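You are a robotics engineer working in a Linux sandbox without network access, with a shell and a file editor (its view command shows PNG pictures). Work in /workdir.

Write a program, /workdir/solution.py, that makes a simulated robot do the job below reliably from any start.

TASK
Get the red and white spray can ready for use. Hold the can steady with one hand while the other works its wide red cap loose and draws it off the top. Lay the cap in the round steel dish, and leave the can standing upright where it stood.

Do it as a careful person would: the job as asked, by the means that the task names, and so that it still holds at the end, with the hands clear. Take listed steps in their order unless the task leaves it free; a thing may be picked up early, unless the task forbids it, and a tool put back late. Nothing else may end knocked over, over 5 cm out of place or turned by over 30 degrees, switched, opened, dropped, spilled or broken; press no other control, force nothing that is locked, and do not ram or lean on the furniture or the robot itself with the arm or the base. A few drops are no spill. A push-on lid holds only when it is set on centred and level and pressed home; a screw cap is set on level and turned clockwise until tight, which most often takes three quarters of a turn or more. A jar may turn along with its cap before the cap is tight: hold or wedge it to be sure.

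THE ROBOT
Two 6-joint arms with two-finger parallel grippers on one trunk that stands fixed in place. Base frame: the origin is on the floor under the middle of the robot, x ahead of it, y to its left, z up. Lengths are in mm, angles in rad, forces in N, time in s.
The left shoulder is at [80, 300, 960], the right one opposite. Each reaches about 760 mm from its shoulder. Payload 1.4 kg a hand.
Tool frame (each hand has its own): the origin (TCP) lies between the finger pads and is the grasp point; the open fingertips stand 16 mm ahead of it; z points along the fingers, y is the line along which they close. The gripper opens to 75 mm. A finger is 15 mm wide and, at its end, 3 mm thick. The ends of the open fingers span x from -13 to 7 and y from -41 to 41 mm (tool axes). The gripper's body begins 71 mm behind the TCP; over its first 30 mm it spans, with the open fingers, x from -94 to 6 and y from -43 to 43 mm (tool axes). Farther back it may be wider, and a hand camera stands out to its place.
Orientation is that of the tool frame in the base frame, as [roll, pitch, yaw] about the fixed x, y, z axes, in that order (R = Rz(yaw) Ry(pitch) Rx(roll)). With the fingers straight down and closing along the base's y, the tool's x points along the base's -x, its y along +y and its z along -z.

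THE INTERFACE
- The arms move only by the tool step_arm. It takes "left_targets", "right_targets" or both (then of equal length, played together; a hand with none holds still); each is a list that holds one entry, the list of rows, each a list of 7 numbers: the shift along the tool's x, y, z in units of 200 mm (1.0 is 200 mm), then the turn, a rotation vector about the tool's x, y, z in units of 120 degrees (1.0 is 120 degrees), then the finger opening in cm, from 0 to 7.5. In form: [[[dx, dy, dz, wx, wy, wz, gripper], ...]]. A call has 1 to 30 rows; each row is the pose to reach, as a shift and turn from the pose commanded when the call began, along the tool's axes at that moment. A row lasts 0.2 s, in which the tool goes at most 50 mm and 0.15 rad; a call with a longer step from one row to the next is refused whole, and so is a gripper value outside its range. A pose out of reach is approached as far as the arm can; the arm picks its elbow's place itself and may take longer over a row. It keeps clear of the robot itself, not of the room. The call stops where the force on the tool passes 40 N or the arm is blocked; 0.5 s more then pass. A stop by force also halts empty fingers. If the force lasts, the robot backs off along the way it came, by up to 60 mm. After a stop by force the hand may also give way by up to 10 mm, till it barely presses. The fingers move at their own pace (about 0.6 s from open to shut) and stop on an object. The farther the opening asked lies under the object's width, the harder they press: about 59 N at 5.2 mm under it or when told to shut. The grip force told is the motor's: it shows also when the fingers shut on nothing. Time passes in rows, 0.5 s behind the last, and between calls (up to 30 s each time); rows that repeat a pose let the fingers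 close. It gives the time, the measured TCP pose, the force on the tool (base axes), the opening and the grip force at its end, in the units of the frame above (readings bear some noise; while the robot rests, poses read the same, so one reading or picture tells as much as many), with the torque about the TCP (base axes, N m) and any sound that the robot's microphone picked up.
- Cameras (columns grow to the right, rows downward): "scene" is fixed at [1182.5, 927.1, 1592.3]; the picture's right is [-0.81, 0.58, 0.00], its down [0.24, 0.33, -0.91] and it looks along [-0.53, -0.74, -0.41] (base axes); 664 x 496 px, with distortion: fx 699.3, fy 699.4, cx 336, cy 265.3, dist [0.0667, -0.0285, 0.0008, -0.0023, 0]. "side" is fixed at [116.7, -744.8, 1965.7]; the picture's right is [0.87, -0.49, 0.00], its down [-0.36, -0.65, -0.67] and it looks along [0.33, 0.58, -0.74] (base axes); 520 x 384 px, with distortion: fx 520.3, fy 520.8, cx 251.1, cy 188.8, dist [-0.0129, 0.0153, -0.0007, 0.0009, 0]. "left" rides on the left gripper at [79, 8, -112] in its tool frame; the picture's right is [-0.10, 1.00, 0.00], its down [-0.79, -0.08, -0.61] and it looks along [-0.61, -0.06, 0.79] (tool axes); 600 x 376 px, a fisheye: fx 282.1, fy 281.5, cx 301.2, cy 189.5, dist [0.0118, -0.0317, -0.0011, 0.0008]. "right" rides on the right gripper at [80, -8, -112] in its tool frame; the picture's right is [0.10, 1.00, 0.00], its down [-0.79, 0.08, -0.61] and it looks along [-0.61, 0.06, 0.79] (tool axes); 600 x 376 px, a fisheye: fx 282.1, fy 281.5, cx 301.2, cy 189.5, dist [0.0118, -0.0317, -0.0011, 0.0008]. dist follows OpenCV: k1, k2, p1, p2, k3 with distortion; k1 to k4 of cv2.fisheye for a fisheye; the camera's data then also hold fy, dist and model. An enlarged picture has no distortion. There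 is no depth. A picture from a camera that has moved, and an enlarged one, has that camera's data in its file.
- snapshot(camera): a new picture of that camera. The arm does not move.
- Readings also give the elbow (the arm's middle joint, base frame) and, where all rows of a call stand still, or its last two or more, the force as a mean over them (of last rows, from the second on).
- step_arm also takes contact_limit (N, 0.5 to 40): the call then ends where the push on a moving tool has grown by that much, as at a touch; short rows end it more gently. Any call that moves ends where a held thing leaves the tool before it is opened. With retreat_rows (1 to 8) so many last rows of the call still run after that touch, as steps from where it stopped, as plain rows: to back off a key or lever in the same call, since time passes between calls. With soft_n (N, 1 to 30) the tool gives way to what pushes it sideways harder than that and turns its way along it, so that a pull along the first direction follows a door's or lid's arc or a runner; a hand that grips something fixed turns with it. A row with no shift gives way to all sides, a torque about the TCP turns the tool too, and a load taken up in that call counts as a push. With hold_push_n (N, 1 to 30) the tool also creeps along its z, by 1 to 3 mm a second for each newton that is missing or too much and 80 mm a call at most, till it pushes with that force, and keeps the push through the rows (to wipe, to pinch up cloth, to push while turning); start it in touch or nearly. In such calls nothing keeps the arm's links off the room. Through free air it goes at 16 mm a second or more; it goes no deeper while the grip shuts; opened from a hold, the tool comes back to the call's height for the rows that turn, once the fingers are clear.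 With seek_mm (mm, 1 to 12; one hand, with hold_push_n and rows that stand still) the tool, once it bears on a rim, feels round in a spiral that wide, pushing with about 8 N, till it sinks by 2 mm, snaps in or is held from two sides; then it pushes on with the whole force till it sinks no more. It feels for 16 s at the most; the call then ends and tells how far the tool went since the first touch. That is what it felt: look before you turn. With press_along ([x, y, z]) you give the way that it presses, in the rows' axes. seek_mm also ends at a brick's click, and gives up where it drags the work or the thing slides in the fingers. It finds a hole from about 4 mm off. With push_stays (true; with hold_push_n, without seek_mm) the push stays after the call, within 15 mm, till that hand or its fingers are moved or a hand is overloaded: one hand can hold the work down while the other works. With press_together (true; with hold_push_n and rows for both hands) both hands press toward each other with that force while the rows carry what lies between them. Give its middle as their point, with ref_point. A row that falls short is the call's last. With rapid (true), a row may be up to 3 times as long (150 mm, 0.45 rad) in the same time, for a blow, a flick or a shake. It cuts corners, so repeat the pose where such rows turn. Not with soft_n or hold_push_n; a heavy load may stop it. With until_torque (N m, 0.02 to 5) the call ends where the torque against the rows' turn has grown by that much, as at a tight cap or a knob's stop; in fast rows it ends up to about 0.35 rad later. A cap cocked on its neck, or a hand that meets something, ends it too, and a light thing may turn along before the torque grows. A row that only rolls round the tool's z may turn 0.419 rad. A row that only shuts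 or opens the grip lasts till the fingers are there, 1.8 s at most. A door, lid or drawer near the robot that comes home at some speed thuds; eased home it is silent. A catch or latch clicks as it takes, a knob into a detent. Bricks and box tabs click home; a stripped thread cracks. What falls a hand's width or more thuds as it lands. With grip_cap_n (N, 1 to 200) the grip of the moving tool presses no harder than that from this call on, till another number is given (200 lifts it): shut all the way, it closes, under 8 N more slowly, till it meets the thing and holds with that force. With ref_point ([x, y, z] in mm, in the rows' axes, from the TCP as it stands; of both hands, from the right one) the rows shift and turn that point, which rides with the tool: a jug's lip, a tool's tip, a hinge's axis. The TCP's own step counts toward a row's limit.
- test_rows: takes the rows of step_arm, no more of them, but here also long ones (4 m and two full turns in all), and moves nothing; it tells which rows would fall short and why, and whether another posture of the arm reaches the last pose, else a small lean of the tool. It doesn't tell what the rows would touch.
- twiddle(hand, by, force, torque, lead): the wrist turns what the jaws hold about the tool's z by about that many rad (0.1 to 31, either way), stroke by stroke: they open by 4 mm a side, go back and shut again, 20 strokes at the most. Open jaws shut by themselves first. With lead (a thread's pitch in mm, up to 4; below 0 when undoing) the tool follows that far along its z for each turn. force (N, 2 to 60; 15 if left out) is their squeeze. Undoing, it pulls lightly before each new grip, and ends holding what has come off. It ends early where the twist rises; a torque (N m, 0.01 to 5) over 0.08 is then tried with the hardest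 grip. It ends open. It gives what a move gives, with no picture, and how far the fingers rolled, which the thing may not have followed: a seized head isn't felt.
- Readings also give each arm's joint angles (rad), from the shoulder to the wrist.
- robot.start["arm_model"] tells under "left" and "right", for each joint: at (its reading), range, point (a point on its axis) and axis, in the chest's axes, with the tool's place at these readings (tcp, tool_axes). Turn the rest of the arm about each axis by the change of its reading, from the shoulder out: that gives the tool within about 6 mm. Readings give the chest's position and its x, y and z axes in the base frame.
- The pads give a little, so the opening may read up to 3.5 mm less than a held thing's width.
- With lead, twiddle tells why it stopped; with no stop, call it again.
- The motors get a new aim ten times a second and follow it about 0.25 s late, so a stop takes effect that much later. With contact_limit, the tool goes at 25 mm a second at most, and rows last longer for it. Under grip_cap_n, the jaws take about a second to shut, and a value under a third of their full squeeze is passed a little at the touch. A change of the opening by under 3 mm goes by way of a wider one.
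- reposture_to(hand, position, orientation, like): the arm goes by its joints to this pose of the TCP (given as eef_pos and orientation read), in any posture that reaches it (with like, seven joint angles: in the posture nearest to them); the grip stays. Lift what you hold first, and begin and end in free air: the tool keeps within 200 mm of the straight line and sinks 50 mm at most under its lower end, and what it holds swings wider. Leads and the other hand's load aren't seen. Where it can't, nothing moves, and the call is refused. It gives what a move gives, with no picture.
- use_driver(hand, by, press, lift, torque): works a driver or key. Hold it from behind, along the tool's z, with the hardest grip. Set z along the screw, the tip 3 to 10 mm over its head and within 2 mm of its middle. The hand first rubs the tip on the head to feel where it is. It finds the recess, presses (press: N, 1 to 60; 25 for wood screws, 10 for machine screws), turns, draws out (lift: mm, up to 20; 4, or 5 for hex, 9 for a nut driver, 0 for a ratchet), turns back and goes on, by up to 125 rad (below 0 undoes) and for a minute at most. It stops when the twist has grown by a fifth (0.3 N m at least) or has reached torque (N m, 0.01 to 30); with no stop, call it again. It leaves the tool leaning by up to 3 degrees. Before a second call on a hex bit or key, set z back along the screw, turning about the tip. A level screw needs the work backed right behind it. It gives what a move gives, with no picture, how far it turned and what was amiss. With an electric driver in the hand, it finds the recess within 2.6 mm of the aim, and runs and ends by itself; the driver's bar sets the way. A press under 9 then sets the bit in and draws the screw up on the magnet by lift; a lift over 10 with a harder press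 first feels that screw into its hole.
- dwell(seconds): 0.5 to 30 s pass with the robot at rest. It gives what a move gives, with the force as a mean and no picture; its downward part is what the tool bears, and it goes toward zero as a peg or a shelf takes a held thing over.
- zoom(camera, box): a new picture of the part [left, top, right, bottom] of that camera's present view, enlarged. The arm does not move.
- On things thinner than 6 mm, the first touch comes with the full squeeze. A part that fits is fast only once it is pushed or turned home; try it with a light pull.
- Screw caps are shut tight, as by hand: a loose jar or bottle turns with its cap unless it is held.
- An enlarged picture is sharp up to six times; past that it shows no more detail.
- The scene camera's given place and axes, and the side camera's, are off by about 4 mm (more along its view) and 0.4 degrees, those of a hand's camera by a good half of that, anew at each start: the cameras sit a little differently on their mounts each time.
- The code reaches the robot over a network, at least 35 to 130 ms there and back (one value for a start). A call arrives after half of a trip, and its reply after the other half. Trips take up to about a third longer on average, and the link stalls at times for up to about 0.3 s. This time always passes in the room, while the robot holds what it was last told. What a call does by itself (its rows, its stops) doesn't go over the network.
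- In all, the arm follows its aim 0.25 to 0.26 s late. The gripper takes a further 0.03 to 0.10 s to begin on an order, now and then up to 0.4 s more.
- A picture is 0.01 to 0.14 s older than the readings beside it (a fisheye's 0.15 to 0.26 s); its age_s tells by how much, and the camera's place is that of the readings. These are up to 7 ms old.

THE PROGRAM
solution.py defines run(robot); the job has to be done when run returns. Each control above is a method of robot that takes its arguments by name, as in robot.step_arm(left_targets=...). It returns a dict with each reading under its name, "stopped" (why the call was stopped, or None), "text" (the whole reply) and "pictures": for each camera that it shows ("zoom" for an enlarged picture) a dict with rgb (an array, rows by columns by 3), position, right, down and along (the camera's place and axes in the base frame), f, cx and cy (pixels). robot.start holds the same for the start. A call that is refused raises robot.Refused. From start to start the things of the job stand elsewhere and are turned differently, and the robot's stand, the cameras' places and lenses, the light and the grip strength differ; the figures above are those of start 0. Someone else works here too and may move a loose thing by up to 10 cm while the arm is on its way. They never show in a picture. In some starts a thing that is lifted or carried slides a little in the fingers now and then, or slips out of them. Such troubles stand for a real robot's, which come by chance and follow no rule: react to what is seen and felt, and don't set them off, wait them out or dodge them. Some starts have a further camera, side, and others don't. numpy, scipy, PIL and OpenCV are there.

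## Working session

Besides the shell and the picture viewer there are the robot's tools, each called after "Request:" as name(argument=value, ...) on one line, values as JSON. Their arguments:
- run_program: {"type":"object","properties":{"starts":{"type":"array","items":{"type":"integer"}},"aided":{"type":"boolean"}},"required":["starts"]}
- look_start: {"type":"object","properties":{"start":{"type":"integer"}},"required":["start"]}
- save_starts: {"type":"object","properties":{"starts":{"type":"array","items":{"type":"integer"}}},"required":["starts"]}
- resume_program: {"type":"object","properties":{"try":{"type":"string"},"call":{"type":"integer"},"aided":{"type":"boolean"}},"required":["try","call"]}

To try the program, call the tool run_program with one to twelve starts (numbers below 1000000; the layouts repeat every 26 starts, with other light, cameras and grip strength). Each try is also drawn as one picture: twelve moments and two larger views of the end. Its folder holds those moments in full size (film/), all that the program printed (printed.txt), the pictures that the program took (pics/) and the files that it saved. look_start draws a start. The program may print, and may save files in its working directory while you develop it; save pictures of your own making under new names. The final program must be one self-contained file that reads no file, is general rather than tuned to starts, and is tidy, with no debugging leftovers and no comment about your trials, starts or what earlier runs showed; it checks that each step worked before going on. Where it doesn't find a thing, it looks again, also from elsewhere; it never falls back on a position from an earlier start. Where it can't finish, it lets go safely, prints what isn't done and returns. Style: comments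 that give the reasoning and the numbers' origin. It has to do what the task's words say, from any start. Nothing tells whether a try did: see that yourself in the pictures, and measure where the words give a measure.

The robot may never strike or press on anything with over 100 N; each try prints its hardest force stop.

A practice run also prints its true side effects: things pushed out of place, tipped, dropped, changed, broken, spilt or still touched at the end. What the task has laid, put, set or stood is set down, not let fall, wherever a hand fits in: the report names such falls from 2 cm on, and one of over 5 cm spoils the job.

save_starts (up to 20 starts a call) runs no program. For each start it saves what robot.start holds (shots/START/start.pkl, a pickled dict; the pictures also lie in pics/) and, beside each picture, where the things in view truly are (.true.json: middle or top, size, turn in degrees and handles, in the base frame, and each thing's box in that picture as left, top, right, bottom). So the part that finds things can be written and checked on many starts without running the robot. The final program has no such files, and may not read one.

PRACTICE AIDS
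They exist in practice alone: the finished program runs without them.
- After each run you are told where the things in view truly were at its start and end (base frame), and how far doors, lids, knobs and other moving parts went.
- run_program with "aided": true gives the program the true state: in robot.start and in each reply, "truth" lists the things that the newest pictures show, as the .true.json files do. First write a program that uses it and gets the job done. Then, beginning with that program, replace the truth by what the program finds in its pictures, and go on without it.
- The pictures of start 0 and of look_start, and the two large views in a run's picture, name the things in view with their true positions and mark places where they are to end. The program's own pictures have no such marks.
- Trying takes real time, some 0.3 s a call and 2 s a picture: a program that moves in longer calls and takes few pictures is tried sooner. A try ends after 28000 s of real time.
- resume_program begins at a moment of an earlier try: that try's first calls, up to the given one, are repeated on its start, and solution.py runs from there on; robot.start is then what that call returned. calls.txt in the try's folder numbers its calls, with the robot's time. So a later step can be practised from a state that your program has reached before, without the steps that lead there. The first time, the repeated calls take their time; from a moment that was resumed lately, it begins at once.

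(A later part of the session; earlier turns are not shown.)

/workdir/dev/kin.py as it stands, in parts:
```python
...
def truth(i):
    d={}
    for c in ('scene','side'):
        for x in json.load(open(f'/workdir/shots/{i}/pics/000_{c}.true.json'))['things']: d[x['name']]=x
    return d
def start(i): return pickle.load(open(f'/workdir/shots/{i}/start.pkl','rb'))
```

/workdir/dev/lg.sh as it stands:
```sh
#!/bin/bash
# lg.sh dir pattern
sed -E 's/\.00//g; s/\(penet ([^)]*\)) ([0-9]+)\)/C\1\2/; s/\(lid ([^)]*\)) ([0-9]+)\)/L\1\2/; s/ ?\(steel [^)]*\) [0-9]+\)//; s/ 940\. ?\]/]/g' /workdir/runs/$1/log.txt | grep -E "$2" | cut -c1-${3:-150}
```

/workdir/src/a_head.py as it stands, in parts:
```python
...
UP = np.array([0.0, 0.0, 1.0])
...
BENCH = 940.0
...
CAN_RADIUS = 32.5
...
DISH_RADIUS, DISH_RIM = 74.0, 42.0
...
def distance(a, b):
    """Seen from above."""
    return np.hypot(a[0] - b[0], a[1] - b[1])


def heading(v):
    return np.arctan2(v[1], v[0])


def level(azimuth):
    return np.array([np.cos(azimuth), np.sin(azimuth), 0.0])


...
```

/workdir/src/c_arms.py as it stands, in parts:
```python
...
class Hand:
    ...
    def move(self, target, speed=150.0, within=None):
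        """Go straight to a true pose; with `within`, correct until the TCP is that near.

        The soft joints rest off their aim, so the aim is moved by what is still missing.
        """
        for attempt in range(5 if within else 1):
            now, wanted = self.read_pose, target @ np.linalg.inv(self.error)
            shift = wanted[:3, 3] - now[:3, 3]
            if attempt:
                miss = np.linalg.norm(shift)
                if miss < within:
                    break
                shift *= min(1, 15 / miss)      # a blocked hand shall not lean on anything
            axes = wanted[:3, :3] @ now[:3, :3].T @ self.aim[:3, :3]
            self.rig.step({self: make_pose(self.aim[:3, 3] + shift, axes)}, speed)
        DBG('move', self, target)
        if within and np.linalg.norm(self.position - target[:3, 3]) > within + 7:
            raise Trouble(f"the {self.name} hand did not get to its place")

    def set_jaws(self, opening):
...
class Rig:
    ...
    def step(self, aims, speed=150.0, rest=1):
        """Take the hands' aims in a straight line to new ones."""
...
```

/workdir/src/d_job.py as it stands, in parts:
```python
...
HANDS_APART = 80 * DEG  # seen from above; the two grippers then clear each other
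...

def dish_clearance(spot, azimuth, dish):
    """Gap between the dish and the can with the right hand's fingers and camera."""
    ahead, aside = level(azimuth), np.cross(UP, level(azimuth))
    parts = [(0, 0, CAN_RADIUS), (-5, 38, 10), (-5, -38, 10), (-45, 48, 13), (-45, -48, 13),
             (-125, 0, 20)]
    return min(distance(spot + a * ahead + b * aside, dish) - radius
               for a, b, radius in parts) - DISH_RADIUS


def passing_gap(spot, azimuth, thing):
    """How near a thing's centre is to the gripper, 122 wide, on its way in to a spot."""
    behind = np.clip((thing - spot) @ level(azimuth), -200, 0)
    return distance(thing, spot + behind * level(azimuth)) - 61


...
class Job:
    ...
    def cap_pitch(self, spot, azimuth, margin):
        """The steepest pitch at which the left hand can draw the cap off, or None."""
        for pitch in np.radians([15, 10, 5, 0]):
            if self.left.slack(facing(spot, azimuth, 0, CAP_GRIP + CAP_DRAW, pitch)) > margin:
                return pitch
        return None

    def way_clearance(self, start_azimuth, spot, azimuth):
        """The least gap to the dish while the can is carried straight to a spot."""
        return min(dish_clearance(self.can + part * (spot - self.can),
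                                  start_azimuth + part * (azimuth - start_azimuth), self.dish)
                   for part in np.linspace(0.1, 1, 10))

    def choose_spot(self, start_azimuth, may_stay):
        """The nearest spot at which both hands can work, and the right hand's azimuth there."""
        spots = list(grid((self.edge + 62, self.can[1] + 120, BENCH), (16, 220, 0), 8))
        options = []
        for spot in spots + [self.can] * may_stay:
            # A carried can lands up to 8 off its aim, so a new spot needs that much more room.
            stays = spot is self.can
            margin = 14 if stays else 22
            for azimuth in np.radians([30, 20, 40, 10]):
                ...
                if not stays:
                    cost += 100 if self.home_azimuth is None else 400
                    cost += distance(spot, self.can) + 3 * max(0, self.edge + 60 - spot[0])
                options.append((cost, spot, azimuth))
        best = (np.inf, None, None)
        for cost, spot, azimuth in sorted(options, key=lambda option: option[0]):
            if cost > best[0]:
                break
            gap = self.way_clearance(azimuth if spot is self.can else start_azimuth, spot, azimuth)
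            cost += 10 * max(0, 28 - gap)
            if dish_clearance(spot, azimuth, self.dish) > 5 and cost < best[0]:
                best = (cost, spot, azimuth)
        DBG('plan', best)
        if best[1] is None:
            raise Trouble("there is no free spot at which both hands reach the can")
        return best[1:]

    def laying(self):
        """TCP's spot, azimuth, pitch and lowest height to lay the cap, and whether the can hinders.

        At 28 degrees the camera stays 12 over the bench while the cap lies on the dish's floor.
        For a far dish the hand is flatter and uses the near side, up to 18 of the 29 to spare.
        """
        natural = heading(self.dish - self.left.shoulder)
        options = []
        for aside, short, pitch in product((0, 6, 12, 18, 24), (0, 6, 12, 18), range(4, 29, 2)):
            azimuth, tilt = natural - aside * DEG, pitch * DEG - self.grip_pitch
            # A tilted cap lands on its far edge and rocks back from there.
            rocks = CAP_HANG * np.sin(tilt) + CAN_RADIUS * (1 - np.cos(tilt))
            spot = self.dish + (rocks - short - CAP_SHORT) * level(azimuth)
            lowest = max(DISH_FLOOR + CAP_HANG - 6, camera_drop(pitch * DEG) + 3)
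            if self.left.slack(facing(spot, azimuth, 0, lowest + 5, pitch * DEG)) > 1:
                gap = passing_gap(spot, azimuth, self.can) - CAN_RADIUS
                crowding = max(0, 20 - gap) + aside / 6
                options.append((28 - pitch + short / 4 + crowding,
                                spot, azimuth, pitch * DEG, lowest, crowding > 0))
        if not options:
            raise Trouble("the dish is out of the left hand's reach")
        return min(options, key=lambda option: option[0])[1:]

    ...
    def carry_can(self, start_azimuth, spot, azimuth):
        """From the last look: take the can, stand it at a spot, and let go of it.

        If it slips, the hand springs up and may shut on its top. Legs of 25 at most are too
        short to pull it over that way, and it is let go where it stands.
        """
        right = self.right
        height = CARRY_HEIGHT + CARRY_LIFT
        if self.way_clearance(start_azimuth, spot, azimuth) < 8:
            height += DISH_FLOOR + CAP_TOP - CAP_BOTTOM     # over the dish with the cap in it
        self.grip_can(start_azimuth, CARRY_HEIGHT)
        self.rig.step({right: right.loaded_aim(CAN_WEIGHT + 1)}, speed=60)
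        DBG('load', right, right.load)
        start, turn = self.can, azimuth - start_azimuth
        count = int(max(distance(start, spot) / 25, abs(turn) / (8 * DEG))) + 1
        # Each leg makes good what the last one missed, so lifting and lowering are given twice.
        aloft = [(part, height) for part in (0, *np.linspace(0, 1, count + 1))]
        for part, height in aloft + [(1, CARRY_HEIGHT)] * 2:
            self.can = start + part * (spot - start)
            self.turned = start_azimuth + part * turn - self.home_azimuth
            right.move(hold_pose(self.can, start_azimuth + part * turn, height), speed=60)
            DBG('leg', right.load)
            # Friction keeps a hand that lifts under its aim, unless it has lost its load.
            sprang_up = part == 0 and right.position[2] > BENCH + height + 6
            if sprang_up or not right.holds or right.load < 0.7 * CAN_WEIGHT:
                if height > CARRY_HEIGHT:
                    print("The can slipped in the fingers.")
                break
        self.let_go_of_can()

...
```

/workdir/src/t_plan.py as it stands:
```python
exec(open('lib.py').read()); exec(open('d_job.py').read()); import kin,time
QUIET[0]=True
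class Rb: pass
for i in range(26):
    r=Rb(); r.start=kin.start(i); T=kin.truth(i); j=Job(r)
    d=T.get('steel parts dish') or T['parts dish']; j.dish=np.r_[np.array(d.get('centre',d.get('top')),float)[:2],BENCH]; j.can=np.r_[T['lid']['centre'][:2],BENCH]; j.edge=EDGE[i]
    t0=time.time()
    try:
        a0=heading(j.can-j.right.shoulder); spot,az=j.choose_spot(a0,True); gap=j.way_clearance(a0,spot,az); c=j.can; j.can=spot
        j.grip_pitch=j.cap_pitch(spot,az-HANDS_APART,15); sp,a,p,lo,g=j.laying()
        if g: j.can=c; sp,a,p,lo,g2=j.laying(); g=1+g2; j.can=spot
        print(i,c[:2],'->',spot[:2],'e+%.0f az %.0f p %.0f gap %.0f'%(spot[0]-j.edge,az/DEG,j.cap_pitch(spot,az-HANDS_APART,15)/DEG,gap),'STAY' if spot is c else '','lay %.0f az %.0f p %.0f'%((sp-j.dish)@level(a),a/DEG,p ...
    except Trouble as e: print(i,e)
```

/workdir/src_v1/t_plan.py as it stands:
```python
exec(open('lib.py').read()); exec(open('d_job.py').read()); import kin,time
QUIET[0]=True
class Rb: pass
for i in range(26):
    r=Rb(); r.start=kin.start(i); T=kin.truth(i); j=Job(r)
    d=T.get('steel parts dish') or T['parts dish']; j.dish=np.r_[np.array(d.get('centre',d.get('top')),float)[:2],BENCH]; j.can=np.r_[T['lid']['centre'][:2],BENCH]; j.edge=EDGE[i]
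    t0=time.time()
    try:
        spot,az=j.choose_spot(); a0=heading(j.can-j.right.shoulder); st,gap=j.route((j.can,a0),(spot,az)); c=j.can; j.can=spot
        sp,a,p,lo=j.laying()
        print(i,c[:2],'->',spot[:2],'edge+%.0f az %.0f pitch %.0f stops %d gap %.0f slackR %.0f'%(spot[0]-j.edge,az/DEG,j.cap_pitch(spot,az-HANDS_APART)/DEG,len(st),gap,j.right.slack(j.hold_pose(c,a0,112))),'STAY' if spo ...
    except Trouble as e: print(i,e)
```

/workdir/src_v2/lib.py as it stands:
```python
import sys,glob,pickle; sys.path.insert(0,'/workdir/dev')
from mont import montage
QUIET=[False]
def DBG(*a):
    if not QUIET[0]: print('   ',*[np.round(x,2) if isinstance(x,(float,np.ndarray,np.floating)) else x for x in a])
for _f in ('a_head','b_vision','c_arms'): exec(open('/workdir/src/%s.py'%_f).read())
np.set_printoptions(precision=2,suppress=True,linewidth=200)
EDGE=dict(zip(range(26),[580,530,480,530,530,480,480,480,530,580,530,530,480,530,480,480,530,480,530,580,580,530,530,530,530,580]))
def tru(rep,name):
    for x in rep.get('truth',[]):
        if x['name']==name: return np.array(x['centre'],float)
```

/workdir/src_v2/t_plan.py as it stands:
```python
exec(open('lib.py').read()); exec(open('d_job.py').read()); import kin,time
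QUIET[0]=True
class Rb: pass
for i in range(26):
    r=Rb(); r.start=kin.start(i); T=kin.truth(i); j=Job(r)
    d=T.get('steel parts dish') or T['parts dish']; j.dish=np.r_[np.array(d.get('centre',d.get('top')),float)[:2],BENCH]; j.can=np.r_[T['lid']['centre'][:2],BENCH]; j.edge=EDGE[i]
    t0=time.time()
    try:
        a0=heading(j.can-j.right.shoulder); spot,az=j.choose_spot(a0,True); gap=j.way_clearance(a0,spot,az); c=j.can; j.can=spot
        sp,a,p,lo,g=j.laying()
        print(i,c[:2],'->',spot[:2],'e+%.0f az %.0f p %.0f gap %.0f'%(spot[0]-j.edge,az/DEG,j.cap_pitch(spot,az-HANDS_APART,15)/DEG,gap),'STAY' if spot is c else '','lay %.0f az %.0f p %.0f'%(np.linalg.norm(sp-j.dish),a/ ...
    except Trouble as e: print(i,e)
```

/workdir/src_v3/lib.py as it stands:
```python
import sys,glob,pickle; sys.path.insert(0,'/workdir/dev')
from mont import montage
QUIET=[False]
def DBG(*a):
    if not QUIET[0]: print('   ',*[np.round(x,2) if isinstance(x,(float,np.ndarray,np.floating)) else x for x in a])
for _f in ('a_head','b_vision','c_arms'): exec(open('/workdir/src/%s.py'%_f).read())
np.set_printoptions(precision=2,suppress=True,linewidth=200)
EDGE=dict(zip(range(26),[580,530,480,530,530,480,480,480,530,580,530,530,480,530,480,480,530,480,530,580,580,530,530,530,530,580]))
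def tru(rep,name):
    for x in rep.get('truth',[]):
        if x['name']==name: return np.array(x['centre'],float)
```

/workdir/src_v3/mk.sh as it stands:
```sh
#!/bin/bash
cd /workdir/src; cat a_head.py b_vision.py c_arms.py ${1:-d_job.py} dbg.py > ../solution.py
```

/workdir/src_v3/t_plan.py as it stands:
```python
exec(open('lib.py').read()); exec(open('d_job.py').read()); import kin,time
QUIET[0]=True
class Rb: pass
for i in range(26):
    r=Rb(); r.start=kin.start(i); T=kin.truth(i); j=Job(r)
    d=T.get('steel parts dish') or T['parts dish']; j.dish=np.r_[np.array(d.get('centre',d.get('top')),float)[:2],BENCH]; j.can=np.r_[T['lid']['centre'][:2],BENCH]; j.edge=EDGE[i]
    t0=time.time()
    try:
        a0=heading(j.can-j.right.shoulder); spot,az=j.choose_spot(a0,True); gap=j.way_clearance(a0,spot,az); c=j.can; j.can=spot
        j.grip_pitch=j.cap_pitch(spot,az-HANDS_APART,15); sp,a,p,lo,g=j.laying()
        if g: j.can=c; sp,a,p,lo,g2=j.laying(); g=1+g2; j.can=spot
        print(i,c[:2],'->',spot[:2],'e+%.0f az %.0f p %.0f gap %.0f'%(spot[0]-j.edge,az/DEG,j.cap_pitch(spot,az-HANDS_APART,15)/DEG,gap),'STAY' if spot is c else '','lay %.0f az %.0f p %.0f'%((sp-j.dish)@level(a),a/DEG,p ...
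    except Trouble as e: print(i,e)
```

```bash
cd /workdir; dev/lg.sh 031_start124 '^(plan|survey|home|load|jaws|!!|TROUBLE|laying|rough|move t[0-9]+ r.* -> \[[^]]* (11[0-9][0-9]|1062)\.|snap [0-9]+ right)' 130 | sed -E 's/ w[0-9.]+ F\[[^]]*\] lead\[[^]]*\]//' | head -70; cd src; python3 t_plan.py
```

```text
move t4 r [430.4 -243.7 1123.2] [8.4 51. 0. ] -> [432.8 -243.4 1120. ] [8.6 52. 0. ]
snap 2 right (C(649 -210 1021)0 L(649 -210 1093)0)
survey [656.56 -211.61] 586.56
rough dish [745.91 -30.1]
plan (621.29 [632.56 -35.61] 0.70)
snap 7 right (C(649 -210 1021)0 L(649 -210 1093)0)
snap 8 right (C(649 -210 1021)0 L(649 -210 1093)0)
snap 9 right (C(649 -210 1021)0 L(649 -210 1093)0)
rough dish [745.91 -30.1]
plan (921.29 [632.56 -35.61] 0.70)
jaws t24 r [659.4 -210.5 1040.2] [8.4 10.3 -0. ]
load t25 r [659.6 -210.4 1041.9] [8.5 10.5 0.1] 4.78
move t28 r [666. -210.4 1105.2] [8.4 11.8 0. ] -> [659.5 -211.2 1121. ] [8.4 10. 0. ]
move t29 r [659.8 -210.1 1126.5] [8.5 9.9 -0. ] -> [659.5 -211.2 1121. ] [8.4 10. 0. ]
move t30 r [656.1 -192.3 1123.5] [11.7 10.2 0.3] -> [656.5 -189. 1121. ] [12.4 10. -0. ]
move t31 r [650.7 -165.3 1121.9] [16.4 9.7 0.5] -> [653.4 -166.8 1121. ] [16.3 10. -0. ]
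move t33 r [649. -145.8 1132. ] [20.4 8.6 0.2] -> [650.4 -144.6 1121. ] [20.3 10. -0. ]
move t34 r [648.8 -123.7 1120.4] [24.2 10.1 0.3] -> [647.3 -122.4 1121. ] [24.2 10. -0. ]
move t35 r [644.1 -99.5 1119.4] [28.6 10.3 0.2] -> [644.2 -100.2 1121. ] [28.2 10. -0. ]
move t36 r [640. -77. 1118.5] [31.8 10.1 0.2] -> [641.1 -78. 1121. ] [32.1 10. 0. ]
move t38 r [639.3 -56.4 1124.8] [36. 9.1 0.3] -> [638. -55.8 1121. ] [36.1 10. -0. ]
move t39 r [635.5 -34.6 1120.7] [40.1 10. -0. ] -> [634.9 -33.7 1121. ] [40. 10. 0.]
jaws t48 r [635.3 -33.8 1042.3] [40. 8.4 -0.5]
move t53 r [430.7 -130.7 1125.3] [25. 50.6 -0.4] -> [432.8 -127.9 1120. ] [24.8 52. -0. ]
snap 12 right (C(626 -38 1021)0 L(626 -38 1093)0)
survey [632.56 -42.38] 586.56
rough dish [750.09 -32.75]
plan (255.80 [632.56 -42.38] 0.70)
snap 17 right (C(626 -38 1021)0 L(626 -38 1093)0)
snap 18 right (C(626 -38 1021)0 L(626 -38 1093)0)
snap 19 right (C(626 -38 1021)0 L(626 -38 1093)0)
jaws t70 r [634.7 -39.9 971.6] [39.9 10.2 0.2]
jaws t85 l [632.9 -39.6 1097.2] [-39.5 5.1 0. ]
!! None (heard: pop)
jaws t106 r [635.9 -39.7 967.7] [40.2 10.1 0.2]
move t110 r [429.4 -136.6 1128. ] [24.9 50.6 -0.1] -> [431.9 -132.7 1120. ] [24.2 52. -0. ]
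snap 22 right (C(622 -41 1021)0 L(643 182 1081)12)
survey [630.56 -46.7] 586.56
home [-28.91 154.72 -0. ] ([-28.91 154.72 -0. ]) [-26. 164.9 0. ] 31.57
snap 25 right (C(622 -41 1021)0 L(643 182 1081)12)
snap 26 right (C(622 -41 1021)0 L(643 182 1081)12)
snap 27 right (C(622 -41 1021)0 L(643 182 1080)12)
jaws t130 r [632.7 -44.2 1040.5] [40. 10.1 -0. ]
load t132 r [632.1 -43.6 1042.7] [40. 10.4 0.2] 4.74
move t133 r [632.6 -44.1 1050.1] [40. 11.7 0.7] -> [632.9 -44.8 1062. ] [40. 10. 0.]
move t134 r [634.6 -45.1 1056.1] [39.9 10.5 0.3] -> [632.9 -44.8 1062. ] [40. 10. 0.]
move t135 r [637. -64.1 1071. ] [36.1 9.1 -0.6] -> [637.1 -67.1 1062. ] [35.5 10. -0. ]
move t137 r [642.6 -87.9 1061.3] [30.9 10.4 -0.3] -> [641.4 -89.4 1062. ] [31. 10. 0.]
move t138 r [645.2 -111.7 1059.4] [26.3 10.6 -0.7] -> [645.6 -111.7 1062. ] [26.5 10. 0. ]
move t139 r [650.1 -133.6 1063.3] [21.9 9.7 -0.1] -> [649.9 -134. 1062. ] [22. 10. 0.]
move t140 r [653.4 -153.6 1063.3] [17.6 9.8 -0.4] -> [654.1 -156.3 1062. ] [17.4 10. 0. ]
move t142 r [658.8 -181.7 1061.2] [12.9 10.1 -0.3] -> [658.3 -178.6 1062. ] [12.9 10. 0. ]
move t143 r [662.1 -201.2 1061.4] [8.4 10.1 -0.7] -> [662.4 -201. 1062. ] [8.4 10. 0. ]
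jaws t154 r [661.6 -201.4 1040.4] [8.2 9.3 0.1]
move t158 r [440.9 -236.9 1123.9] [8.9 50.4 -0.1] -> [442.4 -237.1 1120. ] [9.3 52. -0. ]
snap 28 right (C(657 -194 1021)0 L(644 183 1078)12)
survey [664.56 -195.76] 586.56
home [3.66 1.21 -0. ] ([3.66 1.21 -0. ]) [8. 15.85 0. ] 0
laying [729.49 -23.73] -25.81 8
rough dish [752.96 -29.64]
jaws t169 l [731.1 -25. 1025.4] [-26. 7.5 0.1]
move t177 r [446.9 -235.1 1119.1] [9.8 52.2 0.1] -> [447.8 -233.1 1120. ] [9.8 52. 0. ]
snap 35 right (C(657 -194 1021)0 L(719 -21 977)0)
survey [662.56 -199.17] 586.56
home [7.7 15.79 -0. ] ([7.62 16.92 0. ] [7.78 14.66 -0. ]) [6. 12.44 0. ] 0
snap 38 right (C(657 -194 1021)0 L(719 -21 977)0)
snap 39 right (C(657 -194 1021)0 L(719 -21 977)0)
snap 40 right (C(657 -194 1021)0 L(719 -21 977)0)
jaws t190 r [665.1 -198.2 1040.6] [8.3 10.1 -0. ]
load t192 r [664.9 -198.1 1043.2] [8.3 11.1 0.1] 4.70
0 [ 635. -134.] -> [634.  10.] e+54 az 40 p 10 gap 97  lay 9 az -8 p 28 [675. 209.] g 0
1 [684. -67.] -> [592. -51.] e+62 az 30 p 10 gap 130  lay 9 az -11 p 28 [645. 185.] g 0
2 [520. -81.] -> [520. -81.] e+40 az 30 p 15 gap 106 STAY lay 5 az -19 p 28 [618. 107.] g 0
3 [ 676. -162.] -> [584. -66.] e+54 az 30 p 10 gap 28  lay 9 az -23 p 28 [613.  65.] g 0
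4 [ 591. -250.] -> [592. -50.] e+62 az 30 p 10 gap 100  lay 9 az -14 p 28 [625. 156.] g 0
5 [ 565. -143.] -> [ 542. -127.] e+62 az 30 p 10 gap 179  lay 9 az -15 p 28 [627. 146.] g 0
6 [ 524. -246.] -> [ 542. -126.] e+62 az 30 p 10 gap 55  lay 9 az -28 p 28 [570.  34.] g 0
7 [522. -40.] -> [522. -40.] e+42 az 30 p 15 gap 133 STAY lay 5 az -11 p 28 [567. 197.] g 0
8 [ 607. -279.] -> [592. -55.] e+62 az 30 p 10 gap 39  lay 9 az -21 p 28 [662.  73.] g 0
9 [ 620. -186.] -> [626.  -2.] e+46 az 40 p 10 gap 43  lay 9 az -15 p 28 [687. 134.] g 0
10 [663. -79.] -> [592. -55.] e+62 az 30 p 10 gap 72  lay 9 az -17 p 28 [635. 119.] g 0
11 [ 658. -119.] -> [592. -55.] e+62 az 30 p 10 gap 103  lay 9 az -14 p 28 [617. 156.] g 0
12 [ 550. -197.] -> [ 526. -149.] e+46 az 30 p 10 gap 31  lay 9 az -32 p 28 [562. -16.] g 0
13 [588. -67.] -> [588. -67.] e+58 az 30 p 10 gap 123 STAY lay 9 az -13 p 28 [613. 168.] g 0
14 [ 597. -222.] -> [ 526. -174.] e+46 az 30 p 5 gap 30  lay 12 az -34 p 28 [595. -56.] g 0
15 [568. -92.] -> [568. -92.] e+88 az 10 p 5 gap 174 STAY lay 12 az -11 p 28 [612. 197.] g 0
16 [624. -28.] -> [592. -28.] e+62 az 30 p 15 gap 38  lay 5 az -17 p 28 [631. 122.] g 0
17 [536. -84.] -> [536. -84.] e+56 az 30 p 15 gap 82 STAY lay 5 az -21 p 28 [620.  85.] g 0
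18 [601. -96.] -> [601. -96.] e+71 az 30 p 5 gap 131 STAY lay 12 az -15 p 28 [631. 147.] g 0
19 [621. -98.] -> [621. -98.] e+41 az 30 p 0 gap 130 STAY lay 15 az -15 p 28 [688. 132.] g 0
20 [ 649. -210.] -> [626. -82.] e+46 az 40 p 5 gap 21  lay -18 az -26 p 8 [744. -34.] g 1
21 [603. -39.] -> [603. -39.] e+73 az 30 p 10 gap 65 STAY lay 9 az -17 p 28 [695. 106.] g 0
22 [ 613. -160.] -> [592. -56.] e+62 az 30 p 10 gap 161  lay 9 az -9 p 28 [618. 214.] g 0
23 [720. -77.] -> [592. -53.] e+62 az 30 p 10 gap 38  lay 9 az -20 p 28 [611.  95.] g 0
24 [ 637. -246.] -> [592. -54.] e+62 az 30 p 10 gap 102  lay 9 az -15 p 28 [633. 151.] g 0
25 [627. -90.] -> [627. -90.] e+47 az 40 p 0 gap 115 STAY lay 15 az -15 p 28 [688. 126.] g 0
```

View /workdir/runs/031_start124/film.png

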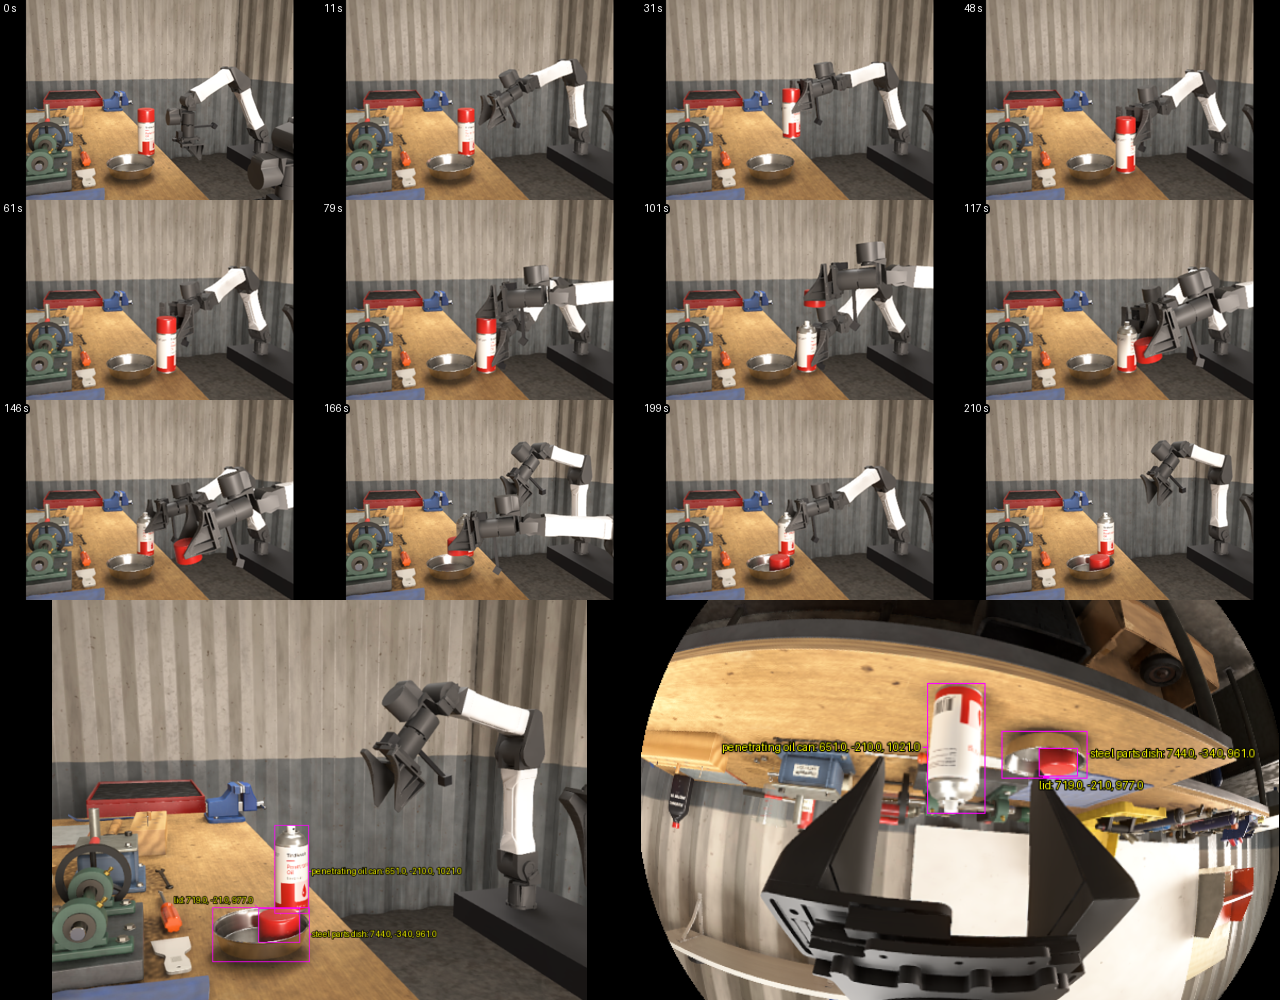

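```bash
cd /workdir/src; sed -i 's/if self.way_clearance(start_azimuth, spot, azimuth) < 8:/if self.way_clearance(start_azimuth, spot, azimuth) < 0:/' d_job.py; cat > t_plan2.py <<'E'
exec(open('lib.py').read()); exec(open('d_job.py').read()); import kin,time
QUIET[0]=True
class Rb: pass
for i in range(26):
    r=Rb(); r.start=kin.start(i); T=kin.truth(i); out=[]
    for dx,dy in ((-10,0),(0,0),(8,-6),(8,6),(16,-6),(16,6),(24,-6)):
        j=Job(r); o=np.array([dx,dy,0.])
        d=T.get('steel parts dish') or T['parts dish']; j.dish=np.r_[np.array(d.get('centre',d.get('top')),float)[:2],BENCH]+o; j.can=np.r_[T['lid']['centre'][:2],BENCH]+o; j.edge=EDGE[i]+dx
        try:
            a0=heading(j.can-j.right.shoulder); spot,az=j.choose_spot(a0,True); gap=j.way_clearance(az if spot is j.can else a0,spot,az); c=j.can
            s='S' if spot is c else '%.0f'%(spot[1]-dy)
            out.append('%s/g%.0f'%(s,gap))
            j.can=spot; j.grip_pitch=j.cap_pitch(spot,az-HANDS_APART,15); j.laying()
        except Trouble as e: out.append('FAIL('+str(e)[:12]+')')
    print(i,' '.join(out))
E
python3 t_plan2.py
```

```text
0 -6/g112 10/g97 42/g65 26/g81 66/g42 50/g58 26/g81
1 -19/g104 -51/g130 -27/g112 -43/g125 -11/g97 -27/g112 5/g81
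2 S/g106 S/g106 S/g106 S/g106 S/g106 S/g106 S/g106
3 -82/g43 -66/g28 -74/g33 -74/g35 -74/g35 -74/g37 -74/g35
4 -66/g116 -50/g100 -34/g85 -74/g127 -50/g104 -58/g111 -34/g88
5 S/g183 -127/g179 -111/g164 -127/g179 -103/g157 -111/g164 -87/g142
6 -142/g70 -126/g55 -110/g40 -126/g55 -102/g32 -110/g40 -102/g34
7 S/g134 S/g134 S/g134 S/g134 S/g134 S/g134 S/g134
8 -71/g54 -55/g39 -63/g50 -71/g57 -47/g37 -63/g50 -47/g41
9 -10/g47 -2/g43 -10/g47 6/g35 6/g32 -26/g65 6/g35
10 -23/g42 -55/g72 -31/g50 -39/g57 -15/g34 -23/g42 -15/g37
11 -71/g118 -55/g103 -31/g80 -39/g88 -15/g65 -23/g72 -31/g83
12 S/g71 -149/g31 -149/g29 -157/g35 -149/g29 -149/g27 -149/g31
13 S/g130 S/g126 S/g130 S/g126 S/g126 S/g130 S/g126
14 -174/g26 -174/g30 -174/g26 -174/g30 -174/g30 -166/g23 -166/g23
15 S/g174 S/g174 -76/g175 -84/g180 -60/g160 -68/g168 -92/g180
16 -20/g38 -28/g38 -28/g38 -28/g38 -12/g33 -28/g38 -12/g36
17 S/g82 S/g82 S/g82 S/g82 S/g82 S/g82 S/g82
18 S/g135 S/g135 S/g135 -40/g85 S/g135 S/g135 -32/g79
19 S/g133 S/g133 -10/g45 S/g133 6/g31 -26/g63 6/g34
20 -98/g28 -82/g21 -66/g16 FAIL(the dish is ) -42/g12 -10/g8 FAIL(the dish is ) -26/g10 FAIL(the dish is ) 6/g7 FAIL(the dish is )
21 S/g65 S/g65 S/g65 S/g65 S/g65 S/g65 S/g65
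22 -72/g176 -56/g161 -64/g174 -72/g182 -48/g158 -56/g166 -32/g142
23 -69/g51 -53/g38 -45/g33 -45/g32 -45/g36 -45/g33 -37/g28
24 -70/g117 -54/g102 -62/g112 -46/g95 -46/g97 -62/g112 -30/g81
25 S/g118 S/g118 -10/g40 S/g118 -10/g43 -26/g58 6/g29
```

```bash
cd /workdir/src; python3 - <<'E'
def sub(f,a,b):
    s=open(f).read(); assert s.count(a)==1,(f,a,s.count(a)); open(f,'w').write(s.replace(a,b))
f='d_job.py'
sub(f,'''        For a far dish the hand is flatter and uses the near side, up to 18 of the 29 to spare.
''','''        For a far dish the hand is flatter, which keeps it higher, and uses the near side: there
        is 29 to spare on the floor and 41 at the rim.
''')
sub(f,"product((0, 6, 12, 18, 24), (0, 6, 12, 18), range(4, 29, 2)):","product(range(0, 25, 6), range(0, 37, 3), range(8, 29, 2)):")
sub(f,"options.append((28 - pitch + short / 4 + crowding,","options.append((28 - pitch + short / 4 + max(0, short - 18) + crowding,")
E
./mk.sh; python3 t_plan.py | sed -n '15p;21p;22p'; sed -i 's/j.laying()$/out.append("(%.0f p%.0f)"%((lambda L:((L[0]-j.dish)@level(L[1]),L[2]\/DEG))(j.laying())))/; s/^for i in range(26)/for i in (14,20,21)/' t_plan2.py; python3 t_plan2.py
```

```text
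14 [ 597. -222.] -> [ 526. -174.] e+46 az 30 p 5 gap 30  lay 12 az -34 p 28 [595. -56.] g 0
20 [ 649. -210.] -> [626. -82.] e+46 az 40 p 5 gap 21  lay -18 az -26 p 8 [744. -34.] g 1
21 [603. -39.] -> [603. -39.] e+73 az 30 p 10 gap 65 STAY lay 9 az -17 p 28 [695. 106.] g 0
14 -174/g26 (9 p28) -174/g30 (12 p28) -174/g26 (12 p28) -174/g30 (12 p28) -174/g30 (12 p28) -166/g23 (12 p28) -166/g23 (12 p28)
20 -98/g28 (-14 p10) -82/g21 (-21 p8) -66/g16 (-28 p8) -42/g12 (-33 p8) -10/g8 (-36 p8) -26/g10 (-33 p8) 6/g7 FAIL(the dish is )
21 S/g65 (5 p28) S/g65 (9 p28) S/g65 (9 p28) S/g65 (9 p28) S/g65 (12 p28) S/g65 (9 p28) S/g65 (6 p28)
```

Request:
run_program(starts=[150,176,202,228,254,280], aided=true)

```text
start 150: the program ran to its end; ended at 160 s after 132 calls; force stops 0; side effects: none; picture: runs/033_start150/film.png
truly, at the start (base frame, mm): penetrating oil can middle [649.0, -210.0, 1021.0], turned -148.0 degrees; parts dish top [744.0, -34.0, 954.0], turned -85.0 degrees; lid middle [649.0, -210.0, 1093.0], turned -148.0 degrees; steel parts dish middle [744.0, -34.0, 961.0], turned -85.0 degrees
truly, at the end (base frame, mm): penetrating oil can middle [654.0, -209.0, 1021.0], turned -146.0 degrees; parts dish top [744.0, -34.0, 954.0], turned -85.0 degrees; lid middle [730.0, -26.0, 977.0], turned -104.0 degrees; steel parts dish middle [744.0, -34.0, 961.0], turned -85.0 degrees
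truly, parts that move: hex cover bolt turns from 0 (shut) to 180 (open) degrees: 0 at the start, 0 to 0 on the way, 0 at the end; shaft handwheel turns from 0 (shut) to 360 (open) degrees: -0 at the start, -0 to -0 on the way, -0 at the end; gearbox cover slides from -1 (shut) to 1 (open) mm: 0 at the start, 0 to 0 on the way, 0 at the end; slotted cover screw turns from 0 (shut) to 360 (open) degrees: 0 at the start, 0 to 0 on the way, 0 at the end; socket cap screw turns from 0 (shut) to 360 (open) degrees: 0 at the start, 0 to 0 on the way, 0 at the end

start 176: the program ran to its end; ended at 194 s after 168 calls; force stops 0; side effects: none; picture: runs/033_start176/film.png
truly, at the start (base frame, mm): penetrating oil can middle [649.0, -210.0, 1021.0], turned -148.0 degrees; parts dish top [744.0, -34.0, 954.0], turned -85.0 degrees; lid middle [649.0, -210.0, 1093.0], turned -148.0 degrees; steel parts dish middle [744.0, -34.0, 961.0], turned -85.0 degrees
truly, at the end (base frame, mm): penetrating oil can middle [647.0, -209.0, 1021.0], turned -156.0 degrees; parts dish top [744.0, -34.0, 954.0], turned -85.0 degrees; lid middle [727.0, -29.0, 977.0], turned -106.0 degrees; steel parts dish middle [744.0, -34.0, 961.0], turned -85.0 degrees
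truly, parts that move: hex cover bolt turns from 0 (shut) to 180 (open) degrees: 0 at the start, 0 to 0 on the way, 0 at the end; shaft handwheel turns from 0 (shut) to 360 (open) degrees: -0 at the start, -0 to -0 on the way, -0 at the end; slotted cover screw turns from 0 (shut) to 360 (open) degrees: 0 at the start, 0 to 0 on the way, 0 at the end; gearbox cover slides from -1 (shut) to 1 (open) mm: 0 at the start, 0 to 0 on the way, 0 at the end; socket cap screw turns from 0 (shut) to 360 (open) degrees: 0 at the start, 0 to 0 on the way, 0 at the end

start 202: the program ran to its end; ended at 234 s after 197 calls; force stops 0; side effects: none; picture: runs/033_start202/film.png
truly, at the start (base frame, mm): penetrating oil can middle [649.0, -210.0, 1021.0], turned -148.0 degrees; parts dish top [744.0, -34.0, 954.0], turned -85.0 degrees; lid middle [649.0, -210.0, 1093.0], turned -148.0 degrees; steel parts dish middle [744.0, -34.0, 961.0], turned -85.0 degrees
truly, at the end (base frame, mm): penetrating oil can middle [652.0, -210.0, 1021.0], turned -143.0 degrees; parts dish top [747.0, -33.0, 954.0], turned -86.0 degrees; lid middle [727.0, -25.0, 977.0], turned -104.0 degrees; steel parts dish middle [747.0, -33.0, 961.0], turned -86.0 degrees
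truly, parts that move: hex cover bolt turns from 0 (shut) to 180 (open) degrees: 0 at the start, 0 to 0 on the way, 0 at the end; shaft handwheel turns from 0 (shut) to 360 (open) degrees: -0 at the start, -0 to -0 on the way, -0 at the end; gearbox cover slides from -1 (shut) to 1 (open) mm: 0 at the start, 0 to 0 on the way, 0 at the end; slotted cover screw turns from 0 (shut) to 360 (open) degrees: 0 at the start, 0 to 0 on the way, 0 at the end; socket cap screw turns from 0 (shut) to 360 (open) degrees: 0 at the start, 0 to 0 on the way, 0 at the end
Trouble: the right hand did not get to its place.
The can slipped in the fingers.

start 228: the program ran to its end; ended at 187 s after 156 calls; force stops 0; side effects: none; picture: runs/033_start228/film.png
truly, at the start (base frame, mm): penetrating oil can middle [649.0, -210.0, 1021.0], turned -148.0 degrees; parts dish top [744.0, -34.0, 954.0], turned -85.0 degrees; lid middle [649.0, -210.0, 1093.0], turned -148.0 degrees; steel parts dish middle [744.0, -34.0, 961.0], turned -85.0 degrees
truly, at the end (base frame, mm): penetrating oil can middle [657.0, -208.0, 1021.0], turned -147.0 degrees; parts dish top [730.0, -45.0, 954.0], turned -84.0 degrees; lid middle [717.0, -37.0, 977.0], turned -106.0 degrees; steel parts dish middle [730.0, -45.0, 961.0], turned -84.0 degrees
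truly, parts that move: hex cover bolt turns from 0 (shut) to 180 (open) degrees: 0 at the start, 0 to 0 on the way, 0 at the end; shaft handwheel turns from 0 (shut) to 360 (open) degrees: -0 at the start, -0 to -0 on the way, -0 at the end; gearbox cover slides from -1 (shut) to 1 (open) mm: 0 at the start, 0 to 0 on the way, 0 at the end; slotted cover screw turns from 0 (shut) to 360 (open) degrees: 0 at the start, 0 to 0 on the way, 0 at the end; socket cap screw turns from 0 (shut) to 360 (open) degrees: 0 at the start, 0 to 0 on the way, 0 at the end
Trouble: the right hand did not get to its place.

start 254: the program ran to its end; ended at 194 s after 168 calls; force stops 0; side effects: none; picture: runs/033_start254/film.png
truly, at the start (base frame, mm): penetrating oil can middle [649.0, -210.0, 1021.0], turned -148.0 degrees; parts dish top [744.0, -34.0, 954.0], turned -85.0 degrees; lid middle [649.0, -210.0, 1093.0], turned -148.0 degrees; steel parts dish middle [744.0, -34.0, 961.0], turned -85.0 degrees
truly, at the end (base frame, mm): penetrating oil can middle [648.0, -206.0, 1021.0], turned -148.0 degrees; parts dish top [744.0, -34.0, 954.0], turned -85.0 degrees; lid middle [736.0, -24.0, 977.0], turned -105.0 degrees; steel parts dish middle [744.0, -34.0, 961.0], turned -85.0 degrees
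truly, parts that move: hex cover bolt turns from 0 (shut) to 180 (open) degrees: 0 at the start, 0 to 0 on the way, 0 at the end; shaft handwheel turns from 0 (shut) to 360 (open) degrees: -0 at the start, -0 to -0 on the way, -0 at the end; gearbox cover slides from -1 (shut) to 1 (open) mm: 0 at the start, 0 to 0 on the way, 0 at the end; slotted cover screw turns from 0 (shut) to 360 (open) degrees: 0 at the start, 0 to 0 on the way, 0 at the end; socket cap screw turns from 0 (shut) to 360 (open) degrees: 0 at the start, 0 to 0 on the way, 0 at the end

start 280: the program ran to its end; ended at 179 s after 156 calls; force stops 0; side effects: none; picture: runs/033_start280/film.png
truly, at the start (base frame, mm): penetrating oil can middle [649.0, -210.0, 1021.0], turned -148.0 degrees; parts dish top [744.0, -34.0, 954.0], turned -85.0 degrees; lid middle [649.0, -210.0, 1093.0], turned -148.0 degrees; steel parts dish middle [744.0, -34.0, 961.0], turned -85.0 degrees
truly, at the end (base frame, mm): penetrating oil can middle [655.0, -206.0, 1021.0], turned -147.0 degrees; parts dish top [737.0, -47.0, 954.0], turned -90.0 degrees; lid middle [724.0, -36.0, 977.0], turned -93.0 degrees; steel parts dish middle [737.0, -47.0, 961.0], turned -90.0 degrees
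truly, parts that move: hex cover bolt turns from 0 (shut) to 180 (open) degrees: 0 at the start, 0 to 0 on the way, 0 at the end; shaft handwheel turns from 0 (shut) to 360 (open) degrees: -0 at the start, -0 to -0 on the way, -0 at the end; gearbox cover slides from -1 (shut) to 1 (open) mm: 0 at the start, 0 to 0 on the way, 0 at the end; slotted cover screw turns from 0 (shut) to 360 (open) degrees: 0 at the start, 0 to 0 on the way, 0 at the end; socket cap screw turns from 0 (shut) to 360 (open) degrees: 0 at the start, 0 to 0 on the way, 0 at the end
Trouble: the right hand did not get to its place.
```

```bash
cd /workdir; for s in 202 228 280; do echo == $s; dev/lg.sh 033_start$s '^(plan|survey|!!|TROUBLE|move|snap [0-9]+ right)' 150 | grep -B9 TROUBLE | grep -v '^snap' ; grep '^snap' runs/033_start$s/log.txt | sed -E 's/\.00//g' | grep -o 'snap [0-9]* [a-z]*\|steel ([^)]*)' | paste -s -d' ' | sed 's/snap /\n/g' | awk 'NF>3{k=$4$5; if(k!=p)print; p=k}'; done
```

```text
== 202
move t49 r [524.2 -140.7 1076.5] [39.5 35. -0.3] w75.0 F[0 1 1] lead[1 1 -9] -> [524.8 -141.1 1070. ] [40. 35. 0.]
move t51 r [569.7 -105.5 1034.4] [40.4 28.1 0.3] w75.0 F[-4 -2 -2] lead[2 3 2] -> [570.8 -102.6 1045. ] [40. 27. 0.]
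move t57 r [617.2 -63.7 1038.8] [40. 10.2 0.1] w75.0 F[0 -1 -1] lead[-1 1 7] -> [616.7 -64. 1040. ] [40. 10. 0.]
move t60 r [619.4 -60.7 1039.9] [39.9 10.1 0.2] w75.0 F[-3 -1 0] lead[0 1 -7] -> [620.5 -60.8 1040. ] [40. 10. 0.]
move t63 r [643.6 -43.2 1038.8] [39.8 10. -0.1] w75.0 F[-5 -1 -1] lead[0 3 -4] -> [642. -42.8 1040. ] [40. 10. 0.]
move t69 r [639.4 -43.3 955.1] [40.3 11.7 0.7] w75.0 F[2 1 0] lead[-2 0 0] -> [642. -42.8 973. ] [40. 10. 0.]
TROUBLE the right hand did not get to its place
1 side steel (744 -34 961) 
15 right steel (746 -33 961) 
20 left steel (747 -33 961) 
== 228
move t50 r [519.8 -141.5 1074.8] [39.2 34.8 -0.5] w75.0 F[-1 0 1] lead[2 2 -5] -> [520.7 -141. 1070. ] [40. 35. 0.]
move t52 r [563.4 -104.5 1040.2] [40.5 28. 0.5] w75.0 F[-5 -2 -2] lead[5 4 -1] -> [566.7 -102.4 1045. ] [40. 27. 0.]
move t58 r [611.7 -63.8 1034.2] [40.4 10.8 0.4] w75.0 F[0 0 -2] lead[0 0 8] -> [612.6 -63.8 1040. ] [40. 10. 0.]
move t63 r [617.1 -60.8 1039.5] [39.9 9.7 0. ] w75.0 F[-2 -1 1] lead[0 0 -7] -> [616.5 -60.6 1040. ] [40. 10. 0.]
move t65 r [638. -43. 1039.7] [40.2 10. 0. ] w75.0 F[-5 -2 -1] lead[2 3 -6] -> [637.9 -42.6 1040. ] [40. 10. 0.]
move t72 r [641.3 -41.5 982.6] [39.9 8.2 -1. ] w75.0 F[-4 -1 5] lead[-17 -5 -67] -> [637.9 -42.6 973. ] [40. 10. 0.]
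TROUBLE the right hand did not get to its place
1 side steel (744 -34 961) 
18 right steel (730 -45 961) 
== 280
move t49 r [524.3 -135. 1074. ] [39.5 35.3 -0.2] w75.0 F[3 1 3] lead[1 1 -7] -> [524.8 -136.2 1070. ] [40. 35. 0.]
move t51 r [568.2 -100.2 1039.5] [40.5 27.9 0.1] w75.0 F[-4 -3 -1] lead[4 3 -1] -> [570.8 -97.7 1045. ] [40. 27. 0.]
move t56 r [615.1 -59.3 1036.9] [40. 10.6 0.3] w75.0 F[3 2 -1] lead[-1 0 9] -> [616.7 -59.1 1040. ] [40. 10. 0.]
move t59 r [620.9 -55.6 1040.6] [39.8 9.8 0.1] w75.0 F[-4 -2 0] lead[2 1 -5] -> [620.5 -55.9 1040. ] [40. 10. 0.]
move t61 r [641.6 -39. 1040.4] [39.9 9.7 -0.1] w75.0 F[-6 -4 -2] lead[2 2 -5] -> [642. -37.9 1040. ] [40. 10. 0.]
move t67 r [645.8 -36.6 983.7] [39.9 8. -0.9] w75.0 F[3 1 5] lead[-19 -3 -64] -> [642. -37.9 973. ] [40. 10. 0.]
TROUBLE the right hand did not get to its place
1 side steel (744 -34 961) 
18 right steel (737 -47 961) 
```

```bash
cd /workdir/src; python3 - <<'E'
def sub(f,a,b):
    s=open(f).read(); assert s.count(a)==1,(f,a,s.count(a)); open(f,'w').write(s.replace(a,b))
def between(f,a,b,new):
    s=open(f).read(); i=s.index(a); j=s.index(b,i); open(f,'w').write(s[:i]+new+s[j:])
f='d_job.py'
between(f,'def dish_clearance(','def passing_gap(','''def dish_clearance(spot, azimuth, dish, low=True):
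    """Gap between the dish and a thing of the can's width with the hand at it.

    Thing, camera and open fingers count as discs; the fingers only if the hand is `low`.
    """
    ahead, aside = level(azimuth), np.cross(UP, level(azimuth))
    parts = [(0, 0, CAN_RADIUS), (-125, 0, 20)]
    if low:
        parts += [(a, side * b, radius) for side in (-1, 1)
                  for a, b, radius in ((15, 39, 6), (-5, 38, 10), (-45, 48, 13))]
    return min(distance(spot + a * ahead + b * aside, dish) - radius
               for a, b, radius in parts) - DISH_RADIUS


''')
between(f,'    def way_clearance(','    def choose_spot(','''    def way_clearance(self, start_azimuth, spot, azimuth):
        """The least gap to the dish while the can is carried straight to a spot."""
        return min(dish_clearance(self.can + part * (spot - self.can),
                                  start_azimuth + part * (azimuth - start_azimuth),
                                  self.dish, low=False) for part in np.linspace(0.1, 1, 10))

''')
sub(f,'''            gap = self.way_clearance(azimuth if spot is self.can else start_azimuth, spot, azimuth)
            cost += 10 * max(0, 28 - gap)
            if dish_clearance(spot, azimuth, self.dish) > 5 and cost < best[0]:
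''','''            # The dish's place is known to within 15, and only a can that is carried can graze it.
            gap = dish_clearance(spot, azimuth, self.dish)
            way = gap if spot is self.can else self.way_clearance(start_azimuth, spot, azimuth)
            cost += 10 * max(0, 28 - gap) + 5 * max(0, 20 - way)
            if gap > 5 and cost < best[0]:
''')
sub('c_arms.py','''> within + 7:
''','''> within + 7:
            self.rig.step({self: self.read_pose})
''')
E
./mk.sh; sed -i 's/^for i in (14,20,21)/for i in (3,6,8,9,12,14,16,19,20,23,25)/; s/out.append(.%s\/g%.0f.%(s,gap))/out.append("%s\/w%.0f\/g%.0f"%(s,gap,dish_clearance(spot,az,j.dish)))/; s/out.append("(%.0f p%.0f)".*$/pass/' t_plan2.py; python3 t_plan2.py
```

```text
3 -82/w43/g32 -74/w35/g28 -74/w37/g32 -74/w35/g28 -82/w43/g36 -74/w37/g32 -74/w35/g28
6 -142/w72/g59 -126/w56/g44 -110/w40/g28 -126/w56/g44 -110/w42/g31 -110/w40/g28 -110/w42/g36
8 -71/w54/g48 -55/w39/g36 -63/w50/g50 -71/w57/g57 -47/w37/g37 -63/w50/g50 -47/w41/g41
9 -10/w47/g44 -2/w43/g42 -10/w47/g44 6/w35/g35 6/w32/g31 -26/w65/g62 6/w35/g35
12 S/w75/g61 -165/w45/g33 -157/w37/g30 -165/w45/g33 -157/w39/g33 -157/w37/g30 -149/w31/g26
14 -182/w37/g33 -174/w30/g28 -182/w37/g33 -174/w30/g28 -174/w30/g28 -166/w23/g23 -166/w23/g23
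16 -20/w41/g31 -28/w44/g38 -28/w44/g38 -28/w44/g38 -28/w44/g41 -28/w44/g38 -28/w44/g46
19 S/w133/g123 S/w133/g123 -10/w45/g43 S/w133/g127 6/w31/g30 -26/w63/g61 6/w34/g34
20 -98/w28/g28 62/w3/g31 62/w3/g30 62/w3/g30 62/w3/g31 62/w3/g31 62/w3/g31
23 -69/w58/g45 -53/w43/g30 -61/w52/g43 -61/w52/g40 -45/w36/g28 -61/w52/g43 -45/w38/g32
25 S/w118/g107 S/w118/g112 -10/w40/g38 S/w118/g112 -10/w43/g43 -26/w58/g56 6/w29/g29
```

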